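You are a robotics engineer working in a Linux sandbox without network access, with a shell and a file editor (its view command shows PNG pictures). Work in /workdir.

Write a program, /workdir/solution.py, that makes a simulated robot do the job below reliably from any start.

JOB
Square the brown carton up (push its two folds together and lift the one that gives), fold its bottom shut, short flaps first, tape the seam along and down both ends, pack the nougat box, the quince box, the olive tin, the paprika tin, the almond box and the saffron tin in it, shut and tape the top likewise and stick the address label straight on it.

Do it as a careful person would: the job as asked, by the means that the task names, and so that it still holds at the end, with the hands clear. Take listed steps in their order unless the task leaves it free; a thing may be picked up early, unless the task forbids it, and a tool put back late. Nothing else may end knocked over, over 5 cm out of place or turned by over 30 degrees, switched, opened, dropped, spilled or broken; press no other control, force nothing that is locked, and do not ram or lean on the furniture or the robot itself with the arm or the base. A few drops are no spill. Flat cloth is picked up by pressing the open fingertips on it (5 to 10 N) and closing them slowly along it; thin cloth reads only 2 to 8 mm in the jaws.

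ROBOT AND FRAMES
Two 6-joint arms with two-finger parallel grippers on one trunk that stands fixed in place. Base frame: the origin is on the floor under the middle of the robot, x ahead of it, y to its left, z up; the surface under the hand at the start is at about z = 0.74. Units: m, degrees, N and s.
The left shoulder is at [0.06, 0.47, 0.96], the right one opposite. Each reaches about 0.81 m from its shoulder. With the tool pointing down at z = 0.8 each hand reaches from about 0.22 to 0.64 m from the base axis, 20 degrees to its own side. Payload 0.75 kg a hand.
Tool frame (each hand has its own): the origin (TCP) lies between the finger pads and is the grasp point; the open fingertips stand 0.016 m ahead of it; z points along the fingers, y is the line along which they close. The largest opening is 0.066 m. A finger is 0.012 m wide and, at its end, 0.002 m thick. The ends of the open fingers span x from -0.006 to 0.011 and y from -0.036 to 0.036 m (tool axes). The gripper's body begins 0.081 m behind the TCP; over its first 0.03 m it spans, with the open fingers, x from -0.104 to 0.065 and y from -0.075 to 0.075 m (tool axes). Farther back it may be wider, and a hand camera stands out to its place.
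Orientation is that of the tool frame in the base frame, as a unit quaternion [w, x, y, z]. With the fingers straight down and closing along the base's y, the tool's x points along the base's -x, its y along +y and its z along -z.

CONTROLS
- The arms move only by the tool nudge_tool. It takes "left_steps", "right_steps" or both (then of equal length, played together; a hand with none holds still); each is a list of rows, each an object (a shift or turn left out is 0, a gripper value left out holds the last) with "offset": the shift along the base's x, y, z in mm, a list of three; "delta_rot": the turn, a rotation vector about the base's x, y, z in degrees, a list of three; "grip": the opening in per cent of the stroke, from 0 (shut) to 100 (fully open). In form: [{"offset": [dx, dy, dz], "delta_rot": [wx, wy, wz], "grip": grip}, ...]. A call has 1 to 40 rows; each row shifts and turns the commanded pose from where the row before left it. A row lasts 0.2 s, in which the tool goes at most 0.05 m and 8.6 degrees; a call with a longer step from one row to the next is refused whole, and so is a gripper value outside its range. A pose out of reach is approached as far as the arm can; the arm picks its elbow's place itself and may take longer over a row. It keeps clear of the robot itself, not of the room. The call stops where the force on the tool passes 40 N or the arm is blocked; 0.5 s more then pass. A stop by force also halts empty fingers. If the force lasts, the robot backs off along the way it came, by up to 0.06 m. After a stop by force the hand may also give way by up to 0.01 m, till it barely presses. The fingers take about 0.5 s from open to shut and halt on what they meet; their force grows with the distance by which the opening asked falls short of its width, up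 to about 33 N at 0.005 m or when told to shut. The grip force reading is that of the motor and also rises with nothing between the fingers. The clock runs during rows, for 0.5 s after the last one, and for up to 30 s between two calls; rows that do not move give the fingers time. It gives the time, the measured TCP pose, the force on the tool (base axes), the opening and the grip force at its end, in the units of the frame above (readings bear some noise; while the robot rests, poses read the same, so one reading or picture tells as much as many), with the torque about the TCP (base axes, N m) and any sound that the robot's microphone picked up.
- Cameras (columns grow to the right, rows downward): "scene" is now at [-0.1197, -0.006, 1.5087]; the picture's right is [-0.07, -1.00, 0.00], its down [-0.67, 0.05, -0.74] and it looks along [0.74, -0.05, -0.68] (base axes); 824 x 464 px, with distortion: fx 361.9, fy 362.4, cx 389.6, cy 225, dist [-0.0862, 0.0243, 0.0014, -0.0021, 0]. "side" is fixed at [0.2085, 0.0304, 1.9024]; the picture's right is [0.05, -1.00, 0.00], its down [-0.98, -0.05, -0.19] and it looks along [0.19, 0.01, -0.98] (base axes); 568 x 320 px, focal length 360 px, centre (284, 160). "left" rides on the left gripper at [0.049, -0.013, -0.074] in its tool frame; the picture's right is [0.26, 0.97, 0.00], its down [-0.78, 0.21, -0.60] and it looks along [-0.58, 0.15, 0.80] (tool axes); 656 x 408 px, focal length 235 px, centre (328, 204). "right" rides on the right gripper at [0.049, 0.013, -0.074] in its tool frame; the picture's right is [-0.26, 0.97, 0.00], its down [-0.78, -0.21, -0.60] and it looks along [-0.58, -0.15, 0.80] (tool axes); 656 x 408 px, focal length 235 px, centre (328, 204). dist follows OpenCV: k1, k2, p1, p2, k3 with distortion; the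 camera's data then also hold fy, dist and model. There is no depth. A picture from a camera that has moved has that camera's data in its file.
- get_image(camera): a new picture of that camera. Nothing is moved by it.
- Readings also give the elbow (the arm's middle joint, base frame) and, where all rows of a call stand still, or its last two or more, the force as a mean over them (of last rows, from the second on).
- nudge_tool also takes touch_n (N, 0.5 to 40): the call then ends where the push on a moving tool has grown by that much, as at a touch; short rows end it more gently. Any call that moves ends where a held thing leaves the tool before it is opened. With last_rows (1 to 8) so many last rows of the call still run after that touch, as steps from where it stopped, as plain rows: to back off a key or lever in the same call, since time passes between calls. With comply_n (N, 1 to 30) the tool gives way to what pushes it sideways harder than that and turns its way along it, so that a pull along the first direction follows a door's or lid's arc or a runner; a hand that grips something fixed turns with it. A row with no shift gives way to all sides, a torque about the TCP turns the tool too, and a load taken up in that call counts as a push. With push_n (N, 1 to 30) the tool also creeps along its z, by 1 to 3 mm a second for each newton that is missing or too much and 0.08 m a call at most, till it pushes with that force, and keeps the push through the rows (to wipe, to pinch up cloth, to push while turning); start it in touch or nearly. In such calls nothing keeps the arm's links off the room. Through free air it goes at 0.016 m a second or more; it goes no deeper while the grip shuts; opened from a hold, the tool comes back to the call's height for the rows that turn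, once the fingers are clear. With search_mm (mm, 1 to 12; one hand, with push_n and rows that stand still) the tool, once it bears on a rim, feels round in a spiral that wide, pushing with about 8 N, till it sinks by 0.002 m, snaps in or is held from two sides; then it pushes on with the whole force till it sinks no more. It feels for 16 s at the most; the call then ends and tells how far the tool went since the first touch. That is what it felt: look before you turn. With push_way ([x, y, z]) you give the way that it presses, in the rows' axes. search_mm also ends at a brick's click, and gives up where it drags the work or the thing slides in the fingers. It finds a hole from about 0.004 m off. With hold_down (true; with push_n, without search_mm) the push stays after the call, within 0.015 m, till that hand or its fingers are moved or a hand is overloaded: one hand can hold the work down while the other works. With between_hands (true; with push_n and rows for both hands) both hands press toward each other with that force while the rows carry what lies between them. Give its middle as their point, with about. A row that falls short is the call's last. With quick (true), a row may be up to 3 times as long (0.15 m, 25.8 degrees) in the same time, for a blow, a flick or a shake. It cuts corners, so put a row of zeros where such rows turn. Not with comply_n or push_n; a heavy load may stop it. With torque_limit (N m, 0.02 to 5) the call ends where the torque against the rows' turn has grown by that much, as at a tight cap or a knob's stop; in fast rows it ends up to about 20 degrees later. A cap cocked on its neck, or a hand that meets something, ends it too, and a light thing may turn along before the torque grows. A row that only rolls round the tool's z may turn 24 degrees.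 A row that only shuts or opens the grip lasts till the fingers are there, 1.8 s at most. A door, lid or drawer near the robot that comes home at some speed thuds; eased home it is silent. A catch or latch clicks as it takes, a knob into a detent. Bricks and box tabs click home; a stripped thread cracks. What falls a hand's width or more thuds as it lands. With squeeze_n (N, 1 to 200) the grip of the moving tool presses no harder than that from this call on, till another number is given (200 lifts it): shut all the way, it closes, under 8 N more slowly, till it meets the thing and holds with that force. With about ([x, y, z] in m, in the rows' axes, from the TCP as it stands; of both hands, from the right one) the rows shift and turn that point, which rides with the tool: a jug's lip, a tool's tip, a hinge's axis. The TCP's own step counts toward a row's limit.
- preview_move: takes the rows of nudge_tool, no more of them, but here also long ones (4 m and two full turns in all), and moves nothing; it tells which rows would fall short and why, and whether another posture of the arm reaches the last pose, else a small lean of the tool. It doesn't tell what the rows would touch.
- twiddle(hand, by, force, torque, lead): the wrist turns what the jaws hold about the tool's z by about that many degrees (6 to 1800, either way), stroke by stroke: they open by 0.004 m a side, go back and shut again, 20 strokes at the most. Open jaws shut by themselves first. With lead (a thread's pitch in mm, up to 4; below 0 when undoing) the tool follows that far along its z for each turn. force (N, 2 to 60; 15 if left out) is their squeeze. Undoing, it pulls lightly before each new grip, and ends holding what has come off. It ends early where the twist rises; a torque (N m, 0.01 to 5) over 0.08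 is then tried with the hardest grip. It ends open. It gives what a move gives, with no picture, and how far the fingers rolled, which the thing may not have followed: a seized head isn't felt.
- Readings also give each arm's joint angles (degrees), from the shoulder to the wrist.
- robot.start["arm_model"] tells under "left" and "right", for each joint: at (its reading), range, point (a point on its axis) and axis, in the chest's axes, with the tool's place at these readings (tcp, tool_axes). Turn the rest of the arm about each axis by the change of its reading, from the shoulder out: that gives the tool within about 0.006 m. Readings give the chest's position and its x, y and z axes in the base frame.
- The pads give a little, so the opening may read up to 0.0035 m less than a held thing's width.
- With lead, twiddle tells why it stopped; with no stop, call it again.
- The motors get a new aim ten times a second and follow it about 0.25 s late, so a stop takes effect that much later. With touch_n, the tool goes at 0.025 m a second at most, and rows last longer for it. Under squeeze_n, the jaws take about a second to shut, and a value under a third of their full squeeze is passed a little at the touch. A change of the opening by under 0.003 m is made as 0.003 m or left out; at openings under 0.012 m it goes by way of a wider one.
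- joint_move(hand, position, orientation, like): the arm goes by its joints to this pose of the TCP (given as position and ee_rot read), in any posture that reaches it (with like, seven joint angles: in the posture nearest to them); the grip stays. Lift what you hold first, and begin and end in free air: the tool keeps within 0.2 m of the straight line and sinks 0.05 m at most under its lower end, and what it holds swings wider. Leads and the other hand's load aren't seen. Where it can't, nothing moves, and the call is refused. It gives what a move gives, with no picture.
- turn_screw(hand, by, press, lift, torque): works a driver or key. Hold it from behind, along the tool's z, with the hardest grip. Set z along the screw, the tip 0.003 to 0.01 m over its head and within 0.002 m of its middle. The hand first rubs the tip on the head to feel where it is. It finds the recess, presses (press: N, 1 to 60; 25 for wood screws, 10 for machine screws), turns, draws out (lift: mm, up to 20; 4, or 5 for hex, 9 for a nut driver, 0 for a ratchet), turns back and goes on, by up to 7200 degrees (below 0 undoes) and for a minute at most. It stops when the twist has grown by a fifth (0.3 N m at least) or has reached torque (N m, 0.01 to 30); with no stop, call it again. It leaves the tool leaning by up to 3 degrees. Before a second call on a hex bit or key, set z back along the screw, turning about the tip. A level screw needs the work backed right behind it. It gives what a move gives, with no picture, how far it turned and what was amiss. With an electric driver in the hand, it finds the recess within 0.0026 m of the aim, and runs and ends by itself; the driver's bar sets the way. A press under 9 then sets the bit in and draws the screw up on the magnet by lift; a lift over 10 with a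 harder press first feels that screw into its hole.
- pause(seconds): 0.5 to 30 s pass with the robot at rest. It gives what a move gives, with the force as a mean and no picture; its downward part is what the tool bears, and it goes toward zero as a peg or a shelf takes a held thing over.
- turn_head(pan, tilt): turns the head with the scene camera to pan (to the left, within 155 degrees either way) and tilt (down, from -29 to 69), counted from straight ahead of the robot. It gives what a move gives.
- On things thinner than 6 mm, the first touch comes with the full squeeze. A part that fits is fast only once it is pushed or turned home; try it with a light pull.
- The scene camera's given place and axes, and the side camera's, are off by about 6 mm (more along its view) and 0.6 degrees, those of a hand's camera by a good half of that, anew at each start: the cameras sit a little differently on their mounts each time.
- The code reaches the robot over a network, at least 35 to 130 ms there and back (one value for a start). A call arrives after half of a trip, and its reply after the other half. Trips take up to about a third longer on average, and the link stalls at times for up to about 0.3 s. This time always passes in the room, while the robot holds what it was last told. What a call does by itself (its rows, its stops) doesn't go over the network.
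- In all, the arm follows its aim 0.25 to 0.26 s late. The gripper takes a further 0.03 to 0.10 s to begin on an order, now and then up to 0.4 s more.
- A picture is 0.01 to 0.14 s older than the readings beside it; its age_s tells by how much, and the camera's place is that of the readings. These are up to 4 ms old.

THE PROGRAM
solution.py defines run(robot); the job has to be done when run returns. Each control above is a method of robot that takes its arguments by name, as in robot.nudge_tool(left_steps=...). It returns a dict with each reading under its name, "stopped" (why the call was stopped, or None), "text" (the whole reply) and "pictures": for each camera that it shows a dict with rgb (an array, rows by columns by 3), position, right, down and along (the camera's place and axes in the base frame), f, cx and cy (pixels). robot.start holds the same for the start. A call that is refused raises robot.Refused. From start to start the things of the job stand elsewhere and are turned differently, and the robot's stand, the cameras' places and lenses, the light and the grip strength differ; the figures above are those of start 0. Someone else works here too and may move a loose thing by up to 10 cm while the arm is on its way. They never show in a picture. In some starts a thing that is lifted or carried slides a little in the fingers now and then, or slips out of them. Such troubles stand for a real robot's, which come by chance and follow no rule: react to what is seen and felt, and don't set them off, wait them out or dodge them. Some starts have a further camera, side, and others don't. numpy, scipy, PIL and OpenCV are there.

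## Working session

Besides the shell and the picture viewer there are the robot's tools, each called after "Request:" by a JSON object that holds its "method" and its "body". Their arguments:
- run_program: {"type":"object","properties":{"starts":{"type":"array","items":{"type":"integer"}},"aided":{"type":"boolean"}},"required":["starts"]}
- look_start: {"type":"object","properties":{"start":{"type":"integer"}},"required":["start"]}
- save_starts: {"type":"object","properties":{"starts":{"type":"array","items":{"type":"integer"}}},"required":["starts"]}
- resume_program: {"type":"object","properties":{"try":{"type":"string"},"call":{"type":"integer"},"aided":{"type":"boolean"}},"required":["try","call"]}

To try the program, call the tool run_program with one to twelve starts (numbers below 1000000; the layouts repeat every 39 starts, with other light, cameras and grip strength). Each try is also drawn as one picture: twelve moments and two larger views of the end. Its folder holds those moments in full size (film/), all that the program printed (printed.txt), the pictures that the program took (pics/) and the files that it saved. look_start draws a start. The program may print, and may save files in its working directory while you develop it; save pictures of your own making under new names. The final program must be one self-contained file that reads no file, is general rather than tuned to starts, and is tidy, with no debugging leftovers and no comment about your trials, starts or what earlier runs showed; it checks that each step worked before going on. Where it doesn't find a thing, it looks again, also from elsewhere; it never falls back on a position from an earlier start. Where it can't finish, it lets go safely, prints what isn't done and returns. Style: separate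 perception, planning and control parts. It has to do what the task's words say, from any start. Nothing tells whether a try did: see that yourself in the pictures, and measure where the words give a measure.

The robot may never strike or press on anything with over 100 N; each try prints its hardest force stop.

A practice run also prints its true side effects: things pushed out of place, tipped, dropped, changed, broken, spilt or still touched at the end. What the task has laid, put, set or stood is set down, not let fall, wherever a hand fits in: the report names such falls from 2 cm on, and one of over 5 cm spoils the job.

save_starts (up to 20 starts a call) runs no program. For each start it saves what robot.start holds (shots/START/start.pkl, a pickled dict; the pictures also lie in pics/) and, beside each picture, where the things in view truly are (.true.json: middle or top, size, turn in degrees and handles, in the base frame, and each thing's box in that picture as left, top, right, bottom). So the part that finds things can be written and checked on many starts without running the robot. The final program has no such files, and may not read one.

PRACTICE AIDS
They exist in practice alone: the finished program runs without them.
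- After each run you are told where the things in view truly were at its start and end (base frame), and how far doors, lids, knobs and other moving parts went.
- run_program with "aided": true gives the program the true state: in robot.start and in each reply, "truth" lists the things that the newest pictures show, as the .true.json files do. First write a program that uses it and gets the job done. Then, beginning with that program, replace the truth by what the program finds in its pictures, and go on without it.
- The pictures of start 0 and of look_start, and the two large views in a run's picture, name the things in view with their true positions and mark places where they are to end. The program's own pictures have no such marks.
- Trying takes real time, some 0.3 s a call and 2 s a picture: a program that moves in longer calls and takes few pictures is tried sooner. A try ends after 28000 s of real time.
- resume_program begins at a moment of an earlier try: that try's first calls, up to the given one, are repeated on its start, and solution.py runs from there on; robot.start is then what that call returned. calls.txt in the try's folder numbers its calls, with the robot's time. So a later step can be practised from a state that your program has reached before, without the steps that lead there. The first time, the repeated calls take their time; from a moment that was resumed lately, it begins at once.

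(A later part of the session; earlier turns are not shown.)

```bash
cd /workdir && cat src/b_vision.py
```

```text
# ======================================================================================
# Perception: pictures, and fitting boxes and cylinders to what they show
# ======================================================================================

TABLE = 0.74


def ramp(value, zero, one):
    return np.clip((value - zero) / (one - zero), 0, 1)


def sample(image, uv):
    """The picture's values at places given as rows by columns by 2; zero outside it."""
    uv = np.clip(uv, -99, 9999).astype(np.float32)
    return cv2.remap(image, uv[..., 0], uv[..., 1], cv2.INTER_LINEAR)


def disc(radius):
    return cv2.getStructuringElement(cv2.MORPH_ELLIPSE, (2 * int(radius) + 1,) * 2)


class View:
    """A picture, balanced on the white table, and the place of its camera."""

    def __init__(self, name, picture):
        self.name, self.picture = name, picture
        self.told = Pose(picture["position"], frame(picture["along"], x=np.array(picture["right"], float)))
        self.pose = self.told
        self.joints = None
        self.focal = vec(picture["f"], picture.get("fy", picture["f"]))
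        self.centre = vec(picture["cx"], picture["cy"]) - 0.5
        self.distortion = np.array(picture.get("dist", np.zeros(5)), float)
        self.rgb = picture["rgb"].astype(np.float32)
        self.clear = np.ones(self.rgb.shape[:2], np.float32)
        self.rgb /= self.white()
        r, g, b = cv2.split(cv2.GaussianBlur(self.rgb, (0, 0), 0.7))
        self.value = np.maximum(np.maximum(r, g), b)
        self.saturation = (self.value - np.minimum(np.minimum(r, g), b)) / (self.value + 0.03)
        self.hue = atan2d((g - b) * 0.866, r - (g + b) / 2)

    def white(self):
        table = np.stack(np.meshgrid(np.linspace(0.3, 0.6, 30), np.linspace(-0.6, 0.6, 90), [TABLE]), -1)[:, :, 0]
        for pixels in (sample(self.rgb, self.project(table)).reshape(-1, 3), self.rgb[::4, ::4].reshape(-1, 3)):
            pixels = pixels[pixels.min(1) > np.maximum(0.8 * pixels.max(1), 110)]
            if len(pixels) > 100:
                bluish = pixels[:, 2] / pixels[:, 0]
                pixels = pixels[bluish >= np.percentile(bluish, 30)]
                return np.median(pixels[pixels.min(1) >= np.median(pixels.min(1))], 0)
        return np.float32(215)

    def project(self, points, pose=None):
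        local = (pose or self.pose).inverse() @ points
        flat = local[..., :2] / np.maximum(local[..., 2:], 1e-3)
        if self.distortion.any():
            k1, k2, p1, p2, _ = self.distortion
            square = np.minimum((flat ** 2).sum(-1, keepdims=True), 4)
            skew = 2 * (flat @ (p2, p1))[..., None]
            flat = flat * (1 + k1 * square + k2 * square ** 2 + skew) + square * (p2, p1)
        return flat * self.focal + self.centre

    def hide(self, balls):
        """Marks where the robot, given as balls (x, y, z, radius), is in the picture."""
        height, width = self.clear.shape
        uv = np.stack(np.meshgrid(np.arange(1.5, width, 4), np.arange(1.5, height, 4)), -1)
        flat = cv2.undistortPoints(((uv - self.centre) / self.focal).reshape(-1, 1, 2), np.eye(3), self.distortion)
        rays = np.c_[flat[:, 0], np.ones(len(flat))]
        rays /= np.linalg.norm(rays, axis=1, keepdims=True)
        middles = self.pose.inverse() @ balls[:, :3]
        grazing = (middles ** 2).sum(1) - balls[:, 3] ** 2
        hit = (rays @ middles[grazing > 0].T > np.sqrt(grazing[grazing > 0])).any(1)
        self.clear = cv2.resize(np.float32(~hit).reshape(uv.shape[:2]), (width, height))

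    def tint(self, hue, width, least, most=2.0):
        """How well each pixel has this hue, and a saturation between least and most."""
        return np.float32(ramp(np.abs(wrap(self.hue - hue)), width + 5, width - 1)
                          * ramp(self.saturation, least - 0.05, least + 0.05)
                          * ramp(self.saturation, most + 0.05, most - 0.05))

    def on_plane(self, image, middle, radius, cell):
        """The picture as seen from above on the level plane through middle: x along rows, y down."""
        steps = np.arange(-round(radius / cell), round(radius / cell) + 1) * cell
        uv = self.project(np.stack(np.meshgrid(steps, steps, [0]), -1)[:, :, 0] + middle)
        return sample(image, uv) * sample(self.clear, uv)


class Box:
    """A box with these half sizes."""
    CORNERS = np.array(list(itertools.product((-1, 1), repeat=3)), float)
    EDGES = [(np.eye(3)[a], np.eye(3)[(a + 1) % 3] * i, np.eye(3)[(a + 2) % 3] * j)
             for a in range(3) for i in (-1, 1) for j in (-1, 1)]

    def __init__(self, pose, half):
        self.pose, self.half = pose, np.array(half, float)

    def corners(self):
        return self.pose @ (self.CORNERS * self.half)

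    def edges(self, eye, step):
        """In its own axes, for an eye there: points on the edges in sight, their direction, and the way out."""
        found = [np.zeros((0, 9))]
        for along, one, other in self.EDGES:
            facing = sum(eye @ side > abs(self.half @ side) for side in (one, other))
            count = int(2 * (self.half @ along) / step)
            if count and (facing == 1 or facing == 2 and self.half.min() > 0.004):
                middle = (one + other) * self.half
                out = unit(cross(along, middle - eye) if facing == 1 else one + other)
                points = middle + np.outer((np.arange(count) + 0.5) / count * 2 - 1, along * self.half)
                found.append(np.c_[points, np.tile(np.r_[along, out * np.sign(out @ middle)], (count, 1))])
        return np.split(np.concatenate(found), 3, axis=1)

    def blocks(self, eye, points, beyond=False):
        """Which rays from the eye meet it before their point (or, with beyond, anywhere)."""
        start, way = (eye - self.pose.p) @ self.pose.R, (points - eye) @ self.pose.R + 1e-12
        near, far = (-self.half - start) / way, (self.half - start) / way
        enters, leaves = np.minimum(near, far).max(1), np.maximum(near, far).min(1)
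        return (enters < leaves) & (leaves > 0) & (beyond | (enters < 1))

    def distance(self, points):
        outside = np.abs(self.pose.inverse() @ points) - self.half
        return np.linalg.norm(np.maximum(outside, 0), axis=-1) + np.minimum(outside.max(-1), 0)


class Cylinder(Box):
    """A cylinder about its z."""
    CORNERS = np.array([(cosd(a), sind(a), z) for a in range(0, 360, 20) for z in (-1, 1)])

    def __init__(self, pose, radius, half_height):
        super().__init__(pose, (radius, radius, half_height))

    def edges(self, eye, step):
        radius, _, height = self.half
        angles = np.linspace(0, 360, max(8, int(2 * np.pi * radius / step)), endpoint=False)
        out = np.c_[cosd(angles), sind(angles), 0 * angles]
        found = []
        for end in (-1, 1):
            rim, along = out * radius + Z * end * height, np.cross(Z, out)
            way = np.cross(along, rim - eye)
            way *= np.sign((way * rim).sum(1, keepdims=True)) / np.linalg.norm(way, axis=1, keepdims=True)
            found.append(np.c_[rim, along, way][(end * eye[2] > height) | (out @ eye > radius)])
            grazing = np.degrees(np.arccos(radius / max(norm(eye[:2]), radius)))
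            side = heading(atan2d(eye[1], eye[0]) + end * grazing)
            found += [np.r_[side * radius + Z * z, Z, side][None] for z in np.arange(step - height, height, step)]
        return np.split(np.concatenate(found), 3, axis=1)

    def blocks(self, eye, points, beyond=False):
        start, way = (eye - self.pose.p) @ self.pose.R, (points - eye) @ self.pose.R + 1e-12
        square = (way[:, :2] ** 2).sum(1)
        nearest = -(way[:, :2] @ start[:2]) / square
        chord = np.sqrt(np.maximum(nearest ** 2 - (start[:2] @ start[:2] - self.half[0] ** 2) / square, 0))
        low, high = np.sort([(-self.half[2] - start[2]) / way[:, 2], (self.half[2] - start[2]) / way[:, 2]], axis=0)
        enters, leaves = np.maximum(low, nearest - chord), np.minimum(high, nearest + chord)
        return (enters < leaves) & (leaves > 0) & (beyond | (enters < 1))

    def distance(self, points):
        local = self.pose.inverse() @ points
        outside = np.stack([np.linalg.norm(local[..., :2], axis=-1), np.abs(local[..., 2])], -1) - self.half[1:]
        return np.linalg.norm(np.maximum(outside, 0), axis=-1) + np.minimum(outside.max(-1), 0)


class Sheet:
    """A flat convex polygon, given anticlockwise in its own x and y."""

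    def __init__(self, pose, polygon):
        self.pose, self.starts = pose, np.c_[polygon, np.zeros(len(polygon))]
        self.sides = np.roll(self.starts, -1, 0) - self.starts

    def edges(self, eye, step):
        found = []
        for start, side in zip(self.starts, self.sides):
            out = unit(cross(side, start - eye))
            found += [np.r_[start + unit(side) * length, unit(side), out * np.sign(out @ cross(side, Z))]
                      for length in np.arange(step / 2, norm(side), step)]
        return np.split(np.array(found), 3, axis=1)

    def blocks(self, eye, points, beyond=False):
        start, way = (eye - self.pose.p) @ self.pose.R, (points - eye) @ self.pose.R + 1e-12
        part = -start[2] / way[:, 2]
        inside = np.cross(self.sides, (start + way * part[:, None])[:, None] - self.starts)[..., 2].min(1) > 0
        return inside & (beyond | (part < 1))


class Edge:
    """A straight piece of an outline, with the way out of the thing."""

    def __init__(self, start, end, out):
        self.pose, self.length = Pose(start, frame(end - start, x=out)), norm(end - start)

    def edges(self, eye, step):
        out = unit(cross(Z, eye))
        along = np.linspace(0.1, 0.9, 12)[:, None] * Z * self.length
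        return along, 0 * along + Z, 0 * along + out * np.sign(out[0])

    def blocks(self, eye, points, beyond=False):
        return np.zeros(len(points), bool)


class Outline:
    """Points on the edges of some parts that a view should show, and the edges found near them."""

    def __init__(self, parts, view, only=None, screens=()):
        eye, rows = view.pose.p, []
        for i in range(len(parts)) if only is None else only:
            pose = parts[i].pose
            local, along, out = parts[i].edges(pose.inverse() @ eye, max(4 * norm(pose.p - eye) / view.focal[0], 0.003))
            rows.append(np.c_[np.full(len(local), i), local, pose @ local, along @ pose.R.T, out @ pose.R.T])
        index, local, points, along, out = np.split(np.concatenate(rows), [1, 4, 7, 10], axis=1)
        uv = view.project(points)
        tangent = view.project(points + along * 1e-4) - uv
        normal = tangent[:, ::-1] * (1, -1) / (np.linalg.norm(tangent, axis=1, keepdims=True) + 1e-12)
        normal *= np.sign(((view.project(points + out * 1e-4) - uv) * normal).sum(1, keepdims=True))
        keep = (points - eye) @ view.pose.R[:, 2] > 0.02
        if len(uv):
            keep &= sample(view.clear, uv[None])[0] > 0.99
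        keep &= ~np.any([part.blocks(eye, points + out * 0.0012) for part in [*parts, *screens]], axis=0)
        self.view, self.index, self.local = view, index[keep, 0].astype(int), local[keep]
        self.points, self.uv, self.normal = points[keep], uv[keep], normal[keep]
        self.rim = ~np.any([part.blocks(eye, (points + out * 0.003)[keep], True) for part in parts], axis=0)
        self.offset, self.strength = np.zeros((2, keep.sum()))

    def search(self, reach, tint=None):
        """Seeks within reach pixels across each edge: on the rim for the end of the tint, else for any step."""
        if not len(self.uv):
            return self
        steps = np.arange(-reach - 3, reach + 4)
        across = self.uv[:, None] + self.normal[:, None] * steps[:, None]
        lines = [across + self.normal[:, None, ::-1] * (side, -side) for side in (-1.3, 0, 1.3)]
        colour = sum(sample(self.view.rgb, line) for line in lines) / 3

        def step_in(values):
            return (values[:, 4:-2] + values[:, 5:-1] - values[:, 2:-4] - values[:, 1:-5]) / 2

        change = step_in(colour)
        strength = np.linalg.norm(change, axis=2) / (colour[:, 3:-3].mean(2) + 0.25) * 2.5
        if tint is not None:
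            fading = -step_in(sum(sample(tint, line) for line in lines) / 3)
            strength = np.where(self.rim[:, None], fading * (1 + 0.2 * np.tanh(strength)), strength * (reach <= 4))
            change = change - 0.85 * change.mean(2, keepdims=True) * self.rim[:, None, None]
        strength = strength * (sample(self.view.clear, across)[:, 3:-3] > 0.99)
        best = (strength * (1 - 0.35 * np.abs(steps[3:-3]) / (reach + 1))).argmax(1)
        rows = np.arange(len(best))
        window = colour[rows[:, None], best[:, None] + np.arange(7)]
        slope = np.maximum(np.einsum("nsc,nc->ns", np.diff(window, axis=1), change[rows, best]), 0) ** 2 + 1e-12
        self.offset = best - reach + slope @ np.arange(-2.5, 3) / slope.sum(1)
        self.strength = np.minimum(strength[rows, best], 1)
        return self

    def misses(self, parts, pose=None):
        """How many pixels each point, as these parts have it, lies off the edge found for it."""
        axes, places = np.array([part.pose.R for part in parts]), np.array([part.pose.p for part in parts])
        points = places[self.index] + np.einsum("nij,nj->ni", axes[self.index], self.local)
        return ((self.view.project(points, pose) - self.uv) * self.normal).sum(1) - self.offset


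def fit(model, guess, spread, views, tint=None, reaches=(10, 6, 3, 2), cameras=None, screens=(), prior=None):
    """Adjusts the numbers of a model till its edges lie on those in the views.

    model turns the numbers into parts, cameras (if given) into the views' poses; spread tells how
    far each may be off. Returns them and the share of the rim that was found where it should be.
    """
    x, spread = np.array(guess, float), np.array(spread, float)
    prior = x.copy() if prior is None else prior
    tints = [tint and tint(view) for view in views]

    def misses(x):
        parts, poses = model(x), cameras(x) if cameras else [None] * len(views)
        return np.concatenate([outline.misses(parts, pose) for outline, pose in zip(outlines, poses)])

    for reach in reaches:
        for view, pose in zip(views, cameras(x) if cameras else ()):
            view.pose = pose
        outlines = [Outline(model(x), view, screens=screens).search(reach, t) for view, t in zip(views, tints)]
        trust = ramp(np.concatenate([outline.strength for outline in outlines]), 0.15, 0.5)
        left = misses(x)
        slopes = np.array([(misses(x + d * 1e-3) - left) / 1e-3 for d in np.diag(spread)]).T
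        move = np.zeros(len(x))
        for scale in np.linspace(max(reach / 2, 0.7), max(reach / 6, 0.7), 6):
            weighted = slopes.T * trust / (1 + ((left + slopes @ move) / scale) ** 2) / (4 + scale ** 2)
            move = -np.linalg.solve(weighted @ slopes + np.eye(len(x)), weighted @ left + (x - prior) / spread)
        x = x + move * spread
    for view, pose in zip(views, cameras(x) if cameras else ()):
        view.pose = pose
    return x, support(model(x), views, tint, screens)


def support(parts, views, tint=None, screens=()):
    """The share of the parts' rim that the views show where it should be."""
    outlines = [Outline(parts, view, screens=screens).search(3, tint and tint(view)) for view in views]
    found = sum((o.rim & (o.strength > 0.25) & (np.abs(o.offset) < 1.5)).sum() for o in outlines)
    return found / max(sum(o.rim.sum() for o in outlines), 20)


def match(view, likeness, model, middle, radius, yaws, cell=0.003, unlike=0):
    """Seeks a thing within radius of middle, by its likeness in each pixel.

    model turns (x, y, yaw) into parts, of which the first so many are unlike the thing.
    Returns the best (x, y, yaw) and its score, 1 at best.
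    """
    eye, shadows = view.pose.p, []
    for yaw in yaws:
        rays = [part.corners() - eye for part in model(vec(*middle[:2], yaw))]
        shadows.append([(eye + r * (middle[2] - eye[2]) / np.minimum(r[:, 2:], -0.02) - middle)[:, :2] for r in rays])
    border = 0.012
    half = int(np.ceil((max(np.abs(s).max() for shadow in shadows for s in shadow) + border) / cell)) + 1
    seen = view.on_plane(2 * likeness - 1, middle, (round(radius / cell) + half) * cell, cell)
    best = (-9.0, None)
    for yaw, shadow in zip(yaws, shadows):
        inside = np.zeros((2 * half + 1,) * 2, np.float32)
        for i, points in reversed(list(enumerate(shadow))):
            cv2.fillConvexPoly(inside, cv2.convexHull(np.int32((points / cell + half) * 16)), int(i >= unlike), shift=4)
        ring = cv2.dilate(inside, disc(border / cell)) - inside
        scores = cv2.matchTemplate(seen, 0.6 * inside / inside.sum() - 0.4 * ring / ring.sum(), cv2.TM_CCORR)
        _, score, _, place = cv2.minMaxLoc(scores)
        if score > best[0]:
            best = (score, vec(*(middle[:2] + (np.array(place) - len(scores) // 2) * cell), yaw))
    return best[1], best[0]


def edge_gauge(view, blur):
    """A function that tells how well an outline lies on edges of the picture, for each set of places of its points."""
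    soft = np.log(cv2.GaussianBlur(view.rgb, (0, 0), blur) + 0.15)
    slopes = [cv2.Sobel(soft, -1, 1 - k, k) * view.clear[..., None] * blur / 8 for k in (0, 1)]

    def gauge(outline, places):
        uv = view.project(places)
        across, along = (np.linalg.norm(sum(sample(slopes[k], uv) * way[:, k:k + 1] for k in (0, 1)), axis=2)
                         for way in (outline.normal, outline.normal[:, ::-1] * (1, -1)))
        return np.clip((across - along) / 0.1, -0.3, 1).mean(1)
    return gauge


def match_edges(view, model, guess, radius, turn, screens=(), cell=0.002):
    """The (x, y, yaw) near the guess at which the model's edges lie best on edges of the picture."""
    gauge = edge_gauge(view, max(0.6 * cell * view.focal[0] / norm(view.pose.p - model(guess)[0].pose.p), 0.8))
    steps = np.arange(-radius, radius + 1e-6, cell)
    shifts = np.array([(x, y, 0) for x in steps for y in steps])
    best = (-1.0, guess)
    for yaw in guess[2] + np.arange(-turn, turn + 1, 4):
        outline = Outline(model(vec(*guess[:2], yaw)), view, screens=screens)
        if len(outline.uv) > 10:
            scores = gauge(outline, outline.points + shifts[:, None])
            if scores.max() > best[0]:
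                best = (scores.max(), vec(*(guess[:2] + shifts[scores.argmax(), :2]), yaw))
    return best[1], best[0]
```

```bash
cd /workdir && cat src/g_job.py
```

```text
# ======================================================================================
# Control: moving about, looking, and keeping track of the things
# ======================================================================================

SURE = 0.45
MOVED = 0.015
TAPE_SHOWS = 0.04


class Slipped(Failure):
    """A thing no longer sits in the hand as it should."""


class Worker:
    """The robot with its eyes, and what it knows of the room."""

    def __init__(self, robot):
        self.robot, self.body, self.eyes, self.room = robot, Body(robot), Eyes(robot.start), Room()
        self.arms = self.body.arms
        self.loads, self.taken = dict.fromkeys(HANDS), dict.fromkeys(HANDS)
        self.carton = self.gun = self.gun_found = self.label = None
        self.grip = GUN_GRIP
        self.goods, self.piles, self.overview = {}, dict(EMPTY), None

    def balls(self, hand):
        arm = self.arms[hand]
        return arm_balls(hand, arm.q + arm.zero, arm.opening, self.loads[hand])

    def gap_at(self, hand, but=(), opening=None):
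        """A function that tells how much room a list of postures of this arm has."""
        other, opening = self.balls(OTHER[hand]), self.arms[hand].opening if opening is None else opening

        def gap(postures):
            balls = np.concatenate([arm_balls(hand, q, opening, self.loads[hand]) for q in postures])
            return min(self.room.gaps(balls, but).min(), 1 if OTHER[hand] in but else between(balls, other).min())
        return gap

    def go_to(self, hand, q, opening=None, **options):
        """Takes an arm round everything to this posture."""
        arm = self.arms[hand]
        gap_at = self.gap_at(hand, opening=max(arm.opening, opening or 0))
        for _ in range(3):
            way = route(hand, arm.wanted + arm.zero, q, gap_at)
            if self.carrying(self.body.travel({hand: way}, grip=None if opening is None else {hand: opening}, **options)):
                return
        raise Failure(f"the {hand} arm is held up on its way")

    def park(self, *hands):
        for hand in hands:
            self.go_to(hand, PARK[hand])

    def approach(self, hand, strokes, opening=None, flips=(False,), but=()):
        """Takes the hand to the start of the best of these strokes, and returns that."""
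        gap_at = self.gap_at(hand, ("carton", "table", *but), opening)
        margin, index, q = best_stroke(hand, strokes, gap_at, self.arms[hand].q, flips)
        if margin < -25:
            raise Failure(f"the {hand} hand has no room to work")
        self.go_to(hand, q, opening)
        return strokes[index]

    def line_up(self, plan, see, openings, flips=None, but=()):
        """Takes the hands to where their strokes begin, and looks whether the thing is still in its place.

        plan() gives the strokes that each hand may choose from; see() tells how far the thing has moved.
        """
        for _ in range(4):
            ways = plan()
            chosen = {h: self.approach(h, strokes, openings[h], (flips or {}).get(h, (False,)), (*ways, *but))
                      for h, strokes in ways.items()}
            if see() < MOVED:
                return {h: most_like(chosen[h], strokes) for h, strokes in plan().items()}
        raise Failure("the thing does not stay in its place")

    def follow(self, strokes, first=0, last=None, **options):
        """Goes through some stops of each hand's stroke; False if the hands were held up."""
        stops = {h: stroke[first:last] for h, stroke in strokes.items()}
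        return self.carrying(self.body.move({h: [pose for pose, _ in s] for h, s in stops.items()},
                                            {h: [push for _, push in s] for h, s in stops.items()}, **options))

    def carrying(self, outcome):
        """Passes the outcome of a move on, unless a hand has lost its load in it."""
        for hand, arm in self.arms.items():
            if self.loads[hand] is not None and (arm.opening < 0.012 or not outcome and self.body.grip(hand, 0) < 0.012):
                self.loads[hand] = self.taken[hand] = None
                raise Slipped(f"the {hand} hand has lost what it held")
        return outcome

    def work(self, strokes, first=0, last=None, step=0.008, **options):
        """Likewise, in touch with something."""
        return self.follow(strokes, first, last, step=step, free=False, **options)

    def back_off(self, hand, *offsets):
        """The hand stops pressing and goes through these offsets from where it is."""
        return self.follow({hand: [stop(self.arms[hand].goal + offset) for offset in (0 * Z, *offsets)]}, step=0.015)

    def withdraw(self, *hands):
        """The hands stop pressing and draw back, upward along their fingers."""
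        tools = {h: self.arms[h].goal for h in hands}
        self.follow({h: [stop(tool + (Z * 0.5 - tool.R[:, 2]) * back) for back in (0, 0.05)] for h, tool in tools.items()}, step=0.012)

    def grasp(self, strokes, force, load=None):
        """Shuts the hand on a thing, at stop 2 of its stroke."""
        (hand, stroke), = strokes.items()
        self.body.grip(hand, 0, squeeze_n=force)
        self.loads[hand], self.taken[hand] = load, stroke

    def release(self, hand, opening):
        self.loads[hand] = self.taken[hand] = None
        self.body.grip(hand, opening)

    def let_go(self):
        """Puts back what the hands hold, and takes them out of the way."""
        for hand in reversed(HANDS):
            with contextlib.suppress(Failure, self.robot.Refused):
                self.back_off(hand, Z * 0.04)
            with contextlib.suppress(Failure, self.robot.Refused):
                if self.taken[hand]:
                    strokes = {hand: self.taken[hand][::-1]}
                    self.approach(hand, [strokes[hand]], flips=(False, True), but=set(self.room.things) - {"platform"})
                    self.work(strokes, 1, -2)
                    self.release(hand, self.arms[hand].opening + 0.014)
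                    self.follow(strokes, -2)
                self.park(hand)

    def hold(self, seconds):
        self.body.take(self.robot.pause(seconds=seconds))

    def look(self, name="scene", hiding=HANDS):
        picture = self.robot.get_image(camera=name)["pictures"][name]
        read = {h: arm.q for h, arm in self.arms.items()}
        return self.eyes.view(name, picture, read, np.concatenate([self.balls(h) for h in hiding]))

    def look_closely(self, hand, points, height=0.2, offsets=(0.05, 0.12), aside=0):
        """A picture of these points by the hand's camera."""
        postures = viewpoints(hand, self.eyes.mounts[hand], np.atleast_2d(points), (height, height + 0.05), offsets,
                              self.gap_at(hand), aside)
        if not postures:
            raise Failure(f"the {hand} camera finds no place to look from")
        self.go_to(hand, min(postures, key=lambda q: norm(q - self.arms[hand].q)), rest=1)
        return self.look(hand)

    def idle_hand(self):
        return min(HANDS, key=lambda h: norm(self.arms[h].push) + bool(self.taken[h]))

    def seek(self, name, find, view, hand, middle):
        """What find makes of the view or, if that is not sure, of what the hand sees from above."""
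        thing, score = find(view)
        for height in (0.33, 0.24):
            if score < SURE:
                thing, score = max((thing, score), find(self.look_closely(hand, middle, height)), key=lambda item: item[1])
        if score < SURE / 2:
            raise Failure(f"the {name} is not to be seen")
        return thing

    def note_carton(self, carton):
        self.carton, self.room.things["carton"] = carton, carton.parts()

    def note_gun(self, gun):
        self.gun, self.room.things["gun"] = gun, whole_gun(gun)

    def note_feeder(self, parts):
        self.label, self.room.things["feeder"] = parts[0], parts

    def note_goods(self, name, box):
        self.goods[name], self.room.things[name] = box, [box]

    def see_carton(self, flaps=None, radius=0.02):
        """Looks at the carton; returns how far it is from where it was expected."""
        expected, view = self.carton, self.look()
        carton, backing = find_carton(expected, view, radius, flaps)
        if backing < SURE:
            carton, backing = max((carton, backing), find_carton(expected, view, 0.13, flaps), key=lambda item: item[1])
        if backing < SURE / 2:
            carton = self.seek("carton", lambda v: find_carton(expected, v, 0.13, flaps), self.look(), self.idle_hand(), expected.middle)
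        self.note_carton(carton)
        return carton.gap(expected)

    def see_which(self, *expected):
        """Notes the carton as the first of these that the picture bears out about as well as any."""
        view = self.look()
        for radius in (0.04, 0.15):
            found = [find_carton(guess, view, radius) for guess in expected]
            best = max(backing for _, backing in found)
            if best > 0.75:
                break
        self.note_carton(next(carton for carton, backing in found if backing > best - 0.05))
        return self.carton

    def see_lying_carton(self):
        self.note_carton(find_lying_carton(self.carton, self.look())[0])

    def see_gun(self):
        expected = self.gun @ GUN_CENTRE
        gun, score = find_gun(self.look(), expected, 0.13)
        if norm(gun @ GUN_CENTRE - expected) < 0.025 or score < SURE:
            return 0
        self.note_gun(gun)
        self.see_gun_closely()
        return norm(gun @ GUN_CENTRE - expected)

    def see_gun_closely(self):
        for _ in range(3):
            middle, view = self.gun @ GUN_CENTRE, self.look_closely("right", self.gun @ GUN_BALLS[:, :3], 0.22)
            gun, backing = gun_close_up(self.gun, view)
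            if backing > SURE:
                return self.note_gun(gun)
            self.park("right")
            self.note_gun(self.seek("tape gun", lambda v: find_gun(v, middle, 0.2), self.look(), "right", middle))

    def goods_but(self, name):
        return [box for other, box in self.goods.items() if other != name]

    def see_goods(self, name):
        expected = self.goods[name]
        box, score = box_close_up(expected, self.look("left"), self.goods_but(name))
        if score < SURE:
            box, score = find_goods(name, self.look(), expected.pose.p, 0.15, expected.pose.p[2] - expected.half[2],
                                    2 * expected.half)
        self.note_goods(name, box)
        return norm(box.pose.p - expected.pose.p) + 0.0005 * abs(wrap(yaw_of(box.pose) - yaw_of(expected.pose), 180))

    def see_feeder_closely(self):
        middle = self.label.pose.p
        view = self.look_closely("right", middle, 0.2)
        self.note_feeder(self.seek("label feeder", lambda v: find_feeder([v], middle, 0.13), view, "right", middle))

    def see_feeder(self):
        parts, backing = feeder_close_up(self.label, self.look("right"))
        if backing < SURE:
            self.see_feeder_closely()
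            return MOVED
        self.note_feeder(parts)
        return 0

    def see_gun_in_hand(self, on_lid=False):
        """Notes how the gun sits in the jaws now; raises Slipped if it cannot be worked with like that."""
        arm = self.arms["right"]
        gun, score = find_held_gun(arm.pose @ self.grip.inverse(), self.grip.p, self.look(hiding=("left",)), self.carton.parts())
        if score > 0.5:
            gap = gun.p[2] - self.carton.top[2] - ROLLER
            self.grip = (gun - Z * min(gap, 0.004) * on_lid).inverse() @ arm.pose
        if self.grip.p[2] > GUN_GRIP.p[2] + 0.014 or self.grip.gap(GUN_GRIP)[1] > 16:
            raise Slipped("the tape gun has slid in the hand")


# ======================================================================================
# Control: the steps of the job
# ======================================================================================

def one_way(strokes):
    return {hand: [stroke] for hand, stroke in strokes.items()}


def both(value):
    return dict.fromkeys(HANDS, value)


class Job(Worker):
    """Each step checks its own result, and raises Failure if it cannot be had."""

    def survey(self):
        """Finds the things, and from the flat carton the errors of cameras and joints."""
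        self.room.things["unknown"] = [block((0, -1, 0), (1, 1, 0.82))]
        self.park(*HANDS)
        self.body.take(self.robot.turn_head(pan=0, tilt=52))
        view = self.look()
        for _ in range(3):
            carton = self.seek("flat carton", find_flat_carton, view, "left", vec(0.42, 0.05, TABLE))
            views = [view] + [v for hand in HANDS for v in self.look_around(hand, carton.middle)] + [self.look()]
            view = views[-1]
            if norm(find_flat_carton(view)[0].middle - carton.middle) < 0.004:
                break
        carton, _ = self.eyes.calibrate(carton, views)
        turned = by_its_creases(carton, views)
        carton = carton if turned is carton else self.eyes.calibrate(turned, views)[0]
        self.note_carton(carton.moved((*carton.numbers[:2], wrap(carton.yaw + 90) - 90)))
        for hand in HANDS:
            self.arms[hand].zero = self.eyes.zero(hand)
        self.find_the_rest(self.look())
        del self.room.things["unknown"]
        self.see_gun_closely()
        self.gun_found, self.room.gun_home = self.gun, gun_place(self.room, self.gun, self.carton)
        if self.room.gun_home is not self.gun:
            self.move_gun()
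        self.park(*HANDS)

    def look_around(self, hand, target):
        postures = viewpoints(hand, self.eyes.mounts[hand], target[None], (0.26, 0.34), (0.08, 0.2), self.gap_at(hand))
        views = []
        for q in shortest_tour(self.arms[hand].q, self.eyes.telling_postures(hand, postures[::len(postures) // 60 or 1], 8)):
            self.go_to(hand, q, rest=1)
            views.append(self.look(hand))
        self.park(hand)
        return views

    def find_the_rest(self, view):
        leaflet, score = find_leaflet(view)
        if score > 0.6:
            self.room.things["leaflet"] = leaflet
        board = self.room.things["board"] = self.seek("board", find_board, view, "left", vec(0.48, 0.38, TABLE))
        middle = board[0].pose.p
        for name in GOODS:
            self.note_goods(name, self.seek(name, lambda v: find_goods(name, v, middle, 0.17, TABLE + BOARD[2]), view, "left", middle))
        middle = vec(0.43, -0.28, TABLE)
        self.note_gun(self.seek("tape gun", lambda v: find_gun(v, middle, 0.22), view, "right", middle))
        middle = vec(0.48, -0.45, TABLE)
        self.note_feeder(self.seek("label feeder", lambda v: find_feeder([v], middle, 0.18), view, "right", middle))

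    def lay_ready(self):
        """Drags the flat carton to where both its folds can be pushed."""
        for _ in range(7):
            goal = squaring_place(self.room, self.carton)
            if self.carton.gap(goal) < MOVED:
                return

            def next_place():
< truncated lines 319-551 >
...carton()
        miss = self.arms["left"].pose.p - spanning(self.carton)[-1][0].p
        return abs(miss @ self.carton.w) < 0.012 and miss[2] < 0.006

    def take_gun(self):
        strokes = self.line_up(lambda: {"right": [fetching_gun(self.gun, GUN_GRIP)]}, self.see_gun, {"right": 0.036},
                               {"right": (False, True)}, ("gun",))
        self.follow(strokes, 1, 2)
        self.body.settle("right")
        self.follow(strokes, 2, 3, step=0.012)
        self.body.settle("right")
        self.grasp(strokes, 200, GUN_LOAD)
        self.grip = GUN_GRIP - X * GUN_SAG
        del self.room.things["gun"]
        self.work(strokes, 3, step=0.02)

    def put_gun_down(self):
        """Lays the gun in its place, if it is still in the hand, and looks where it lies."""
        arm = self.arms["right"]
        with contextlib.suppress(Slipped):
            if self.loads["right"] is not None:
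                strokes = {"right": fetching_gun(self.room.gun_home, self.grip + X * GUN_SAG)[::-1]}
                self.approach("right", [strokes["right"]], flips=(False, True))
                self.follow(strokes, 1, 2)
                self.body.settle("right")
                self.work(strokes, 2, 4, step=0.006)
        gun = arm.pose @ self.grip.inverse()
        self.note_gun(lying_gun((*(gun @ GUN_CENTRE)[:2], yaw_of(gun))))
        self.release("right", 0.036)
        self.follow({"right": [stop(arm.goal - arm.goal.R[:, 2] * back + Z * up) for back, up in ((0.035, 0), (0.06, 0.03))]})
        self.see_gun_closely()

    def put_gun_back(self):
        for _ in range(4):
            self.put_gun_down()
            if gun_gap(self.gun, self.room.gun_home) < 0.4:
                return self.park("right")
            with contextlib.suppress(Slipped):
                self.take_gun()
        raise Failure("the tape gun does not come back to its place")

    def move_gun(self):
        with contextlib.suppress(Slipped):
            self.take_gun()
        self.put_gun_back()

    def roll(self, leg, lead=0, step=0.008):
        holding = self.arms["left"].pose.p
        self.work({"right": taping(self.carton, self.grip, leg, lead=lead)}, step=step)
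        if norm(self.arms["left"].pose.p - holding) > 0.012:
            raise Slipped("the carton has given way under the tape gun")

    def steer(self, leg):
        """Puts the roller where this leg ends, however the gun has moved in the jaws."""
        for _ in range(3):
            self.see_gun_in_hand()
            end = taping(self.carton, self.grip, leg)[-1:]
            if norm((end[0][0] @ self.grip.inverse()).p - (self.arms["right"].pose @ self.grip.inverse()).p) < 0.006:
                return
            self.work({"right": end})

    def press_on(self, legs, way, force, most):
        """Leads the roller into an end of the carton, so that the wrist feels it all along; returns how far it is led."""
        arm, lead = self.arms["right"], 0.009
        free, lever = arm.twist, cross((arm.pose @ self.grip.inverse()).p - arm.pose.p, way) @ arm.pose.R[:, 2]
        for leg in legs:
            for _ in range(4):
                self.roll(leg, lead)
                lack = force - (free - arm.twist) / lever
                if -2.5 < lack < 0.8 or lack > 0 and lead >= most:
                    break
                lead = min(lead + np.clip(lack / 350, -0.004, 0.005), most)
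        return lead

    def ready_gun(self):
        """Brings the gun over the far end, with a new grip if it slides on the way."""
        for _ in range(5):
            try:
                self.take_gun()
                self.approach("right", [taping(self.carton, self.grip, *TAPING)], but=("left",))
                self.body.settle("right")
                return self.steer("over the far end")
            except Slipped:
                self.put_gun_down()
        raise Failure("the tape gun does not stay in the hand")

    def lay_tape(self):
        """One strip, without lifting the roller."""
        self.roll("behind the far end", step=0.015)
        self.steer("behind the far end")
        self.roll("up the far end", self.press_on(["onto the far end"], -self.carton.u, 4.6, 0.015))
        self.see_gun_in_hand(True)
        self.roll("to the left hand")
        self.see_gun_in_hand(True)
        self.pin()
        if gapes(self.carton, self.look()):
            raise Slipped("the right flap has come up beside the tape gun")
        for leg in ("past the middle", "to the near edge"):
            self.roll(leg)
            self.see_gun_in_hand(True)
        self.roll("round the near edge")
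        self.steer("round the near edge")
        self.press_on([("near end", depth) for depth in NEAR_DEPTHS], self.carton.u, 3.6, 0.023)
        self.roll("off", step=0.015)

    def tape(self):
        for _ in range(4):
            self.ready_gun()
            try:
                self.lay_tape()
            except Slipped:
                with contextlib.suppress(Slipped):
                    self.lift_gun_off()
            self.back_off("left", self.carton.w * 0.04 + Z * 0.04)
            self.park("left")
            self.put_gun_back()
            self.see_carton(radius=0.04)
            if self.is_taped():
                return
            self.see_carton(dict.fromkeys((LEFT, RIGHT), (10, 90)), 0.04)
            self.shut_long_flaps()
        raise Failure("the tape does not take")

    def lift_gun_off(self):
        roller = (self.arms["right"].pose @ self.grip.inverse()).p - self.carton.top
        out = self.carton.u * np.sign(roller @ self.carton.u) * 0.012 * (roller[2] < 0)
        self.room.things["carton"] = self.carton.with_flaps({LEFT: 35, RIGHT: 35}).parts()
        self.back_off("right", out, out + Z * (0.06 - roller[2]))

    def is_taped(self):
        c, view = self.carton, self.look()
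        if min(tape_on_lid(c, view), tape_on_end(c, view, NEAR)) < TAPE_SHOWS:
            return False
        view = self.look_closely("left", c.top + c.u * 0.109 - Z * 0.025, 0.08, (0.02, 0.05), c.u * 0.14 + c.w * 0.07)
        self.park("left")
        return tape_on_end(c, view, FAR) > TAPE_SHOWS

    def pin(self):
        """The left hand makes way for the tape gun."""
        left = self.arms["left"].goal
        self.follow({"left": [stop(left), stop(left + Z * 0.015 + self.carton.w * 0.03), pinning(self.carton)[0]]})
        self.body.grip("left", 0.012)
        self.see_carton()
        self.work({"left": pinning(self.carton)}, 1)

    def turn_over(self):
        for _ in range(3):
            self.bring_to(packing_station, 33)
            goal = packing_station(self.room, self.carton)
            strokes = self.line_up(lambda: one_way(turning_over(self.carton, goal)), self.see_carton,
                                   {"left": 0.066, "right": 0}, {"left": (True,)})
            self.follow(strokes, 1, 2)
            self.body.settle(*HANDS)
            self.work(strokes, 2, 4, step=0.004)
            self.work(strokes, 4, -3, step=0.012, turn=5)
            self.follow(strokes, -3)
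            self.park(*HANDS)
            if self.see_which(Carton(*goal.numbers[:3], 180 - self.carton.corner, UPRIGHT), self.carton).stance == UPRIGHT:
                return self.see_carton(dict.fromkeys(range(4), (-24, 24)))
        raise Failure("the carton does not turn over")

    def splay(self):
        strokes = self.line_up(lambda: {h: [splaying(self.carton, h)] for h in HANDS}, self.see_carton, both(0.03))
        self.follow(strokes, 1, 2)
        self.body.settle(*HANDS)
        self.work(strokes, 2, 11)
        self.body.insist(*HANDS)
        self.hold(4)
        self.work(strokes, 11, -1, step=0.012)
        self.follow(strokes, -1)
        self.note_carton(self.carton.with_flaps({LEFT: -73, RIGHT: -73}))
        self.park(*HANDS)
        self.see_carton({LEFT: (-110, 20), RIGHT: (-110, 20)})

    def take_goods(self, name):
        width = 2 * self.goods[name].half[1]
        strokes = self.line_up(lambda: {"left": picking(name, self.goods[name])}, lambda: self.see_goods(name),
                               {"left": min(width + 0.018, 0.066)}, but=(name,))
        self.follow(strokes, 1, 2)
        self.body.settle("left")
        if self.see_goods(name) > MOVED:
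            self.follow(strokes, 0, 1)
            raise Slipped(f"the {name} has been moved")
        self.follow(strokes, 2, 3, step=0.012)
        self.grasp(strokes, 10, goods_load(name, self.goods[name].half))
        del self.room.things[name]
        self.follow(strokes, 3, step=0.02)

    def stow(self, name):
        half, arm = self.goods[name].half, self.arms["left"]
        for _ in range(3):
            strokes = self.line_up(lambda: {"left": [stowing(name, half, self.carton, self.piles)]}, self.see_carton, {"left": None})
            self.body.settle("left")
            self.follow(strokes, 1, 2, step=0.02)
            self.work(strokes, 2, 4, step=0.01)
            if norm(arm.pose.p - strokes["left"][3][0].p) < 0.012 or arm.pose.p[2] < self.carton.top[2] - 0.025:
                self.release("left", 2 * half[1] + 0.008)
                self.follow(strokes, 4, step=0.02)
                self.piles[STOWAGE[name][0]] += 2 * half[2]
                return
            self.follow(strokes, 5, step=0.02)
        raise Failure(f"the {name} does not go in")

    def find_dropped(self, name):
        """It may have come to lie on any face; returns whether that is outside the carton."""
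        self.park("left")
        before, self.overview, box, middle = self.overview, self.look(), self.goods[name], self.carton.middle
        place, score = find_moved_goods(name, box, self.overview, before, (box.pose.p + middle) / 2), 0
        point, board = vec(*place[:2], TABLE + BOARD[2]), self.room.things["board"][0]
        if Box(self.carton.pose, (LENGTH / 2, WIDTH / 2, HEIGHT / 2)).distance(point[None])[0] > 0.005:
            self.note_goods(name, lying_box(2 * box.half, foot_at(place, board))(place)[0])
            views = [self.look_closely("left", point, 0.17, (0.02, 0.05), Y * side) for side in (0.08, -0.08)]
            box, score = box_on_any_face(name, place, board, self.overview, views, self.goods_but(name))
            self.note_goods(name, box)
        if score < SURE:
            _, inside = find_goods(name, self.look_closely("left", middle, 0.3), middle, 0.09, TABLE + 0.015)
            if max(score, inside) < SURE / 2:
                raise Failure(f"the {name} is not to be seen")
            if inside > score + 0.1:
                self.room.things.pop(name, None)
                return False
        return True

    def lay_flat(self, name, home):
        box = self.goods[name]
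        strokes = {"left": self.approach("left", tipping(box, self.taken["left"][2][0], home), but=("board",))}
        self.follow(strokes, 1, 2, step=0.02)
        self.body.settle("left")
        self.work(strokes, 2, 3, step=0.005)
        self.release("left", 2 * box.half[1] + 0.012)
        self.follow(strokes, 3, step=0.015)

    def pack(self, name):
        home = self.goods[name]
        for _ in range(8):
            with contextlib.suppress(Slipped):
                self.take_goods(name)
                if not too_tall(name, self.goods[name]):
                    return self.stow(name)
                self.lay_flat(name, home)
            if not self.find_dropped(name):
                return
        raise Failure(f"the {name} does not stay in the hand")

    def pack_all(self):
        self.splay()
        self.overview = self.look()
        for name in GOODS:
            self.pack(name)
            del self.goods[name]
        self.park("left")

    def shut_top(self):
        self.fold_short_flaps()
        self.raise_long_flaps()
        self.shut_long_flaps()

    def take_label(self):
        """Returns how the label lies in the hand: which side is up, and how far it is turned."""
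        self.see_feeder_closely()
        for _ in range(4):
            strokes = self.line_up(lambda: {"right": peeling(self.label)}, self.see_feeder, {"right": 0.03},
                                   {"right": (False, True)}, ("feeder",))
            self.follow(strokes, 1, 2)
            self.body.settle("right")
            self.follow(strokes, 2, 3, step=0.01)
            self.body.settle("right")
            tool = self.arms["right"].pose
            self.grasp(strokes, 200)
            self.work(strokes, 3, 4, step=0.006)
            self.follow(strokes, 4, step=0.015)
            self.park("right")
            if not is_white(self.look(), self.label.pose @ (X * 0.02)):
                return np.sign(tool.R[2, 1]), wrap(atan2d(tool.R[1, 2], tool.R[0, 2]) - yaw_of(self.label.pose))
            self.release("right", 0.03)
        raise Failure("the label does not come off")

    def stick_label(self):
        side, skew = self.take_label()
        strokes = self.line_up(lambda: {"right": laying(self.carton, side, skew)}, self.see_carton, {"right": None},
                               {"right": (False, True)})
        self.follow(strokes, 1, 2)
        self.body.settle("right")
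        self.work(strokes, 2, 6, step=0.005)
        self.approach("left", [dabbing(self.carton, 0.02)], 0.02, but=("right",))
        self.work({"left": dabbing(self.carton, 0.02)}, 1, 4, step=0.005)
        self.release("right", 0.008)
        self.work(strokes, 6, 7, step=0.005)
        self.follow(strokes, 7)
        self.work({"left": dabbing(self.carton, 0.02)}, 4)
        for along in (-0.03, -0.018, 0.008, 0.03):
            self.work({"left": dabbing(self.carton, along)}, 1)
        self.back_off("left", Z * 0.03)
        self.park(*HANDS)
        if not is_white(self.look(), self.carton.top + self.carton.w * LABEL_ASIDE + self.carton.u * 0.01):
            raise Failure("the label is not on the lid")

    def return_gun(self):
        """A gun that was laid aside goes back to where it was found."""
        if gun_gap(self.gun, self.gun_found) > 0.75:
            self.room.gun_home = self.gun_found
            self.bring_to(clear_of_gun, 33)
            self.move_gun()

    def steps(self):
        return [("finding the things", self.survey), ("squaring the carton up", self.square_up),
                ("standing it bottom up", self.stand_up), ("folding the bottom shut", self.shut_bottom),
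                ("taping the bottom", self.tape), ("turning the carton over", self.turn_over),
                ("packing the goods", self.pack_all), ("folding the top shut", self.shut_top),
                ("taping the top", self.tape), ("sticking the label on", self.stick_label),
                ("putting the tape gun back", self.return_gun)]


def run(robot):
    job = Job(robot)
    steps = job.steps()
    try:
        while steps:
            steps[0][1]()
            del steps[0]
    except (Failure, robot.Refused) as failure:
        job.let_go()
        print(f"Stopped because {failure}. Not done: {', '.join(name for name, _ in steps)}.")
```

```bash
cd /workdir && sed -n 312,556p src/g_job.py
```

```text
        """Drags the flat carton to where both its folds can be pushed."""
        for _ in range(7):
            goal = squaring_place(self.room, self.carton)
            if self.carton.gap(goal) < MOVED:
                return

            def next_place():
                return part_way(self.carton, goal, 50 / max(abs(goal.yaw - self.carton.yaw), 50))

            strokes = self.line_up(lambda: one_way(dragging(self.carton, next_place())), self.see_carton, both(0))
            self.follow(strokes, 1, 2)
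            self.work(strokes, 2, -2)
            self.follow(strokes, -2)
            self.note_carton(next_place())
            self.see_carton(radius=0.06)

    def square_up(self):
        higher = 0
        for _ in range(8):
            if self.carton.corner > 25:
                self.take_folds()
                self.overbend(15)
            else:
                self.lay_ready()
                higher += self.pop_open(higher)
            self.park(*HANDS)
            self.see_lying_carton()
            if self.carton.corner > 80:
                return
        raise Failure("the carton does not stay square")

    def pop_open(self, higher):
        """Opens the flat carton; if its fold does not give, returns how much higher the right hand is to meet it next time."""
        strokes = self.line_up(lambda: one_way(popping(self.carton, higher)), self.see_carton, both(0.066))
        self.follow(strokes, 1, 2)
        self.body.settle(*HANDS)
        self.follow(strokes, 2, 3)
        self.work(strokes, 3, 4, step=0.005)
        self.work(strokes, 4, 5, step=0.005)
        span = norm(self.arms["left"].pose.p - self.arms["right"].pose.p)
        for i in range(5, len(strokes["left"])):
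            self.work(strokes, i, i + 1, step=0.005)
            given = norm(self.arms["left"].pose.p - self.arms["right"].pose.p) < span - 0.008
            if given:
                break
        self.work(squeezing(self.carton, [(35, 0.003, 6), (45, 0.003, 5)]), turn=3)
        if find_carton(popped(self.carton), self.look(), 0.03)[1] > 0.6:
            self.overbend(15)
            return 0
        self.work({hand: stroke[4:2:-1] for hand, stroke in strokes.items()})
        self.withdraw(*HANDS)
        return -0.0015 if given else 0.0015

    def take_folds(self):
        def plan():
            strokes = squeezing(self.carton, [(self.carton.corner, lead, 0) for lead in (-0.017, 0.002)])
            return {hand: [led_in(stroke, Z * 0.05)] for hand, stroke in strokes.items()}

        self.work(self.line_up(plan, self.see_carton, both(0.066)), 1)

    def overbend(self, seconds):
        """Holds the carton well past square, so that it springs back to square."""
        start = max(55, self.carton.corner)
        self.work(squeezing(self.carton, [(a, 0.002, 3) for a in np.linspace(start, 138, 9)]), step=0.012, turn=4)
        self.hold(seconds)
        back = squeezing(self.carton, [(a, 0.003, 0) for a in np.linspace(125, start + 10, 6)] + [(start, 0, 0), (start, -0.02, 0)])
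        self.work(back, step=0.012, turn=4)
        self.body.move({hand: self.arms[hand].goal + Z * 0.1 for hand in HANDS})
        self.note_carton(Carton(*(self.carton.middle - self.carton.u * 0.02 * cosd(self.carton.corner))[:2], self.carton.yaw, 90, LYING))

    def stand_up(self):
        """Stands the carton with its bottom up."""
        for _ in range(3):
            lying, goal = self.carton, folding_place(self.room, self.carton)
            strokes = self.line_up(lambda: {"right": standing_up(self.carton, goal)}, self.see_carton, {"right": 0.04})
            self.follow(strokes, 1, 2, step=0.015)
            self.work(strokes, 2, 3, step=0.005, grip={"right": 0}, rest=2)
            self.work(strokes, 3, -1, step=0.03)
            self.body.grip("right", 0.03)
            self.follow(strokes, -1)
            self.note_carton(goal)
            self.park("right")
            if self.see_which(goal.opened(), goal, lying).stance == ON_FLAPS:
                return
        raise Failure("the carton does not stand")

    def shift(self, hand, goal):
        strokes = self.line_up(lambda: {hand: shifting(self.carton, goal)}, self.see_carton, {hand: 0.03})
        self.follow(strokes, 1, 2)
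        self.body.grip(hand, 0, squeeze_n=200)
        self.work(strokes, 2, -1, step=0.015)
        self.body.grip(hand, 0.03)
        self.follow(strokes, -1)

    def clasp(self, goal):
        strokes = self.line_up(lambda: {h: clasping(self.carton, goal, h) for h in HANDS}, self.see_carton, both(0.048),
                               both((False, True)))
        self.follow(strokes, 1, 2)
        self.body.settle(*HANDS)
        self.work(strokes, 2, -2, turn=2)
        self.follow(strokes, -2)

    def bring_to(self, place, yaw):
        """Slides the standing carton till it is where this planner wants it, its x pointing about this way."""
        for _ in range(4):
            self.note_carton(self.carton.facing(yaw))
            goal = self.carton.moved(place(self.room, self.carton).numbers[:3])
            if self.carton.gap(goal) < 0.012:
                return
            hands, goal = sliding(self.room, self.carton, goal)
            if hands == HANDS:
                self.clasp(goal)
            else:
                self.shift(hands[0], goal)
            self.note_carton(goal)
            self.park(*HANDS)
            self.see_carton(radius=0.04)

    def true_up(self, tolerance):
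        """The flaps pass one another only if the walls stand square."""
        beyond, lack = 4.5, 0
        for _ in range(5):
            if abs(SQUARE - self.carton.corner) < tolerance:
                return
            self.bring_to(folding_place, -90)
            before, lack = lack, SQUARE - self.carton.corner
            if before:
                beyond = min(beyond + abs(lack), 40) if lack * before > 0 else 1
            strokes = self.line_up(lambda: {h: truing(self.carton, h, beyond) for h in HANDS}, self.see_carton, both(0.046),
                                   both((False, True)))
            self.follow(strokes, 1, 2)
            self.body.settle(*HANDS)
            self.work(strokes, 2, 4, step=0.005)
            self.follow(strokes, 4)
            self.park(*HANDS)
            self.see_which(*(self.carton.opened(corner) for corner in (90, 82, self.carton.corner)))

    def fold_short_flaps(self, more=0):
        """One that stays too high is folded again, that much deeper."""
        bottom = self.carton.stance == ON_FLAPS
        for more in range(more, more + 13, 4):
            if bottom:
                self.true_up(1.2)
                self.bring_to(folding_place, -90)
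            strokes = self.line_up(lambda: {h: [overfolding(self.carton, h, more)] for h in HANDS}, self.see_carton,
                                   both(0.03 * bottom))
            self.follow(strokes, 1, 2)
            self.body.settle(*HANDS)
            self.work(strokes, 2, 9, step=0.006)
            self.body.insist(*HANDS)
            self.hold(15)
            self.work(strokes, 9, -1, step=0.01)
            self.follow(strokes, -1)
            self.park(*HANDS)
            self.see_which(*(self.carton.with_flaps({FAR: far, NEAR: near}) for far in (83, 0) for near in (83, 0)),
                           *(self.carton.opened(corner) for corner in (60, 75) if bottom))
            self.see_carton({FAR: (-20, 92), NEAR: (-20, 92)})
            if min(self.carton.flaps[[FAR, NEAR]]) > SHUT_ENOUGH[self.carton.stance] - more / 2:
                return
        raise Failure("the short flaps do not stay folded")

    def shut_bottom(self):
        self.fold_short_flaps()
        self.shut_long_flaps()

    def fold_long_flaps(self, last):
        """Both at once, which keeps the carton in its place, unless one is well ahead; False if they jam."""
        strokes = self.line_up(lambda: {h: closing(self.carton, h, last) for h in HANDS}, self.see_carton, both(0))
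        self.follow(strokes, 1, 3)
        self.body.settle(*HANDS)
        left, right = self.carton.flaps[[LEFT, RIGHT]]
        if max(left, right) < max(25, min(left, right) + 18):
            return self.keep_abreast(strokes)
        first, second = HANDS[::1 if left > right else -1]
        held = [stop(strokes[first][-1][0], -Z * 22)] * (last == 90)
        return self.work({first: strokes[first] + held}, 3) and self.keep_abreast({second: strokes[second]})

    def keep_abreast(self, strokes):
        """Folds flaps with as much force as their creases turn out to need, so that no hand lags."""
        times = 1
        for first, last in ((3, 6), (6, 8), (8, 10), (10, None)):
            if not self.work(harder(strokes, times), first, last):
                return False
            times = np.clip(times * self.body.right.overload, 1, 2.6)
        return True

    def raise_long_flaps(self):
        for _ in range(3):
            if not self.fold_long_flaps(RAISED):
                self.withdraw(*HANDS)
            self.note_carton(self.carton.with_flaps({LEFT: 7, RIGHT: 7}))
            self.park(*HANDS)
            self.see_carton(dict.fromkeys((LEFT, RIGHT), (-90, 30)), 0.04)
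            if min(self.carton.flaps[[LEFT, RIGHT]]) > -35:
                return

    def shut_long_flaps(self):
        """Leaves the left hand holding both down."""
        for _ in range(4):
            self.bring_to(taping_station, 33)
            short = self.carton.flaps[[FAR, NEAR]]
            if self.fold_long_flaps(90) and self.body.right.shortfall[2] < 0.006 and self.span_long_flaps():
                return
            self.withdraw(*HANDS)
            self.park(*HANDS)
            self.see_which(*(self.carton.with_flaps(dict(enumerate((short[0], left, short[1], right))))
                             for left in (0, 35) for right in (0, 35)))
            self.see_carton(dict.fromkeys((LEFT, RIGHT), (-20, 90)))
            if max(self.carton.flaps[[LEFT, RIGHT]]) < sprung_back(self.carton) - 10:
                self.ease_jam()
            elif self.carton.stance == ON_FLAPS:
                self.true_up(1.6)
        raise Failure("the long flaps do not shut")

    def ease_jam(self):
        """Neither long flap got past the short ones, so these are folded flatter."""
        self.note_carton(self.carton.with_flaps(dict.fromkeys((FAR, NEAR), 78)))
        if self.carton.stance == ON_FLAPS:
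            return self.fold_short_flaps(4)
        self.bring_to(packing_station, 33)
        self.splay()
        self.fold_short_flaps(4)
        self.raise_long_flaps()

    def span_long_flaps(self):
        """The left hand lets its flap back and takes both over; returns whether it then holds them shut."""
        self.note_carton(self.carton.with_flaps(dict.fromkeys(range(4), 90)))
        left, rest = self.arms["left"].goal, sprung_back(self.carton)
        self.follow({"left": [stop(left + flap_arc(self.carton, a) + Z * 0.02 * (a < rest)) for a in (70, rest + 10, rest - 15)]},
                    step=0.012)
        self.note_carton(self.carton.with_flaps({LEFT: rest + 5}))
        strokes = {"left": spanning(self.carton)}
        self.approach("left", [strokes["left"]], 0.066, but=("right",))
        self.follow(strokes, 1, 2)
        self.body.settle("left")
        if not self.work(strokes, 2):
            return False
        self.note_carton(self.carton.with_flaps({LEFT: 90}))
        self.back_off("right", Z * 0.05 - self.carton.w * 0.04, Z * 0.08 - self.carton.w * 0.1)
        self.see_carton()
        miss = self.arms["left"].pose.p - spanning(self.carton)[-1][0].p
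        return abs(miss @ self.carton.w) < 0.012 and miss[2] < 0.006

    def take_gun(self):
        strokes = self.line_up(lambda: {"right": [fetching_gun(self.gun, GUN_GRIP)]}, self.see_gun, {"right": 0.036},
```

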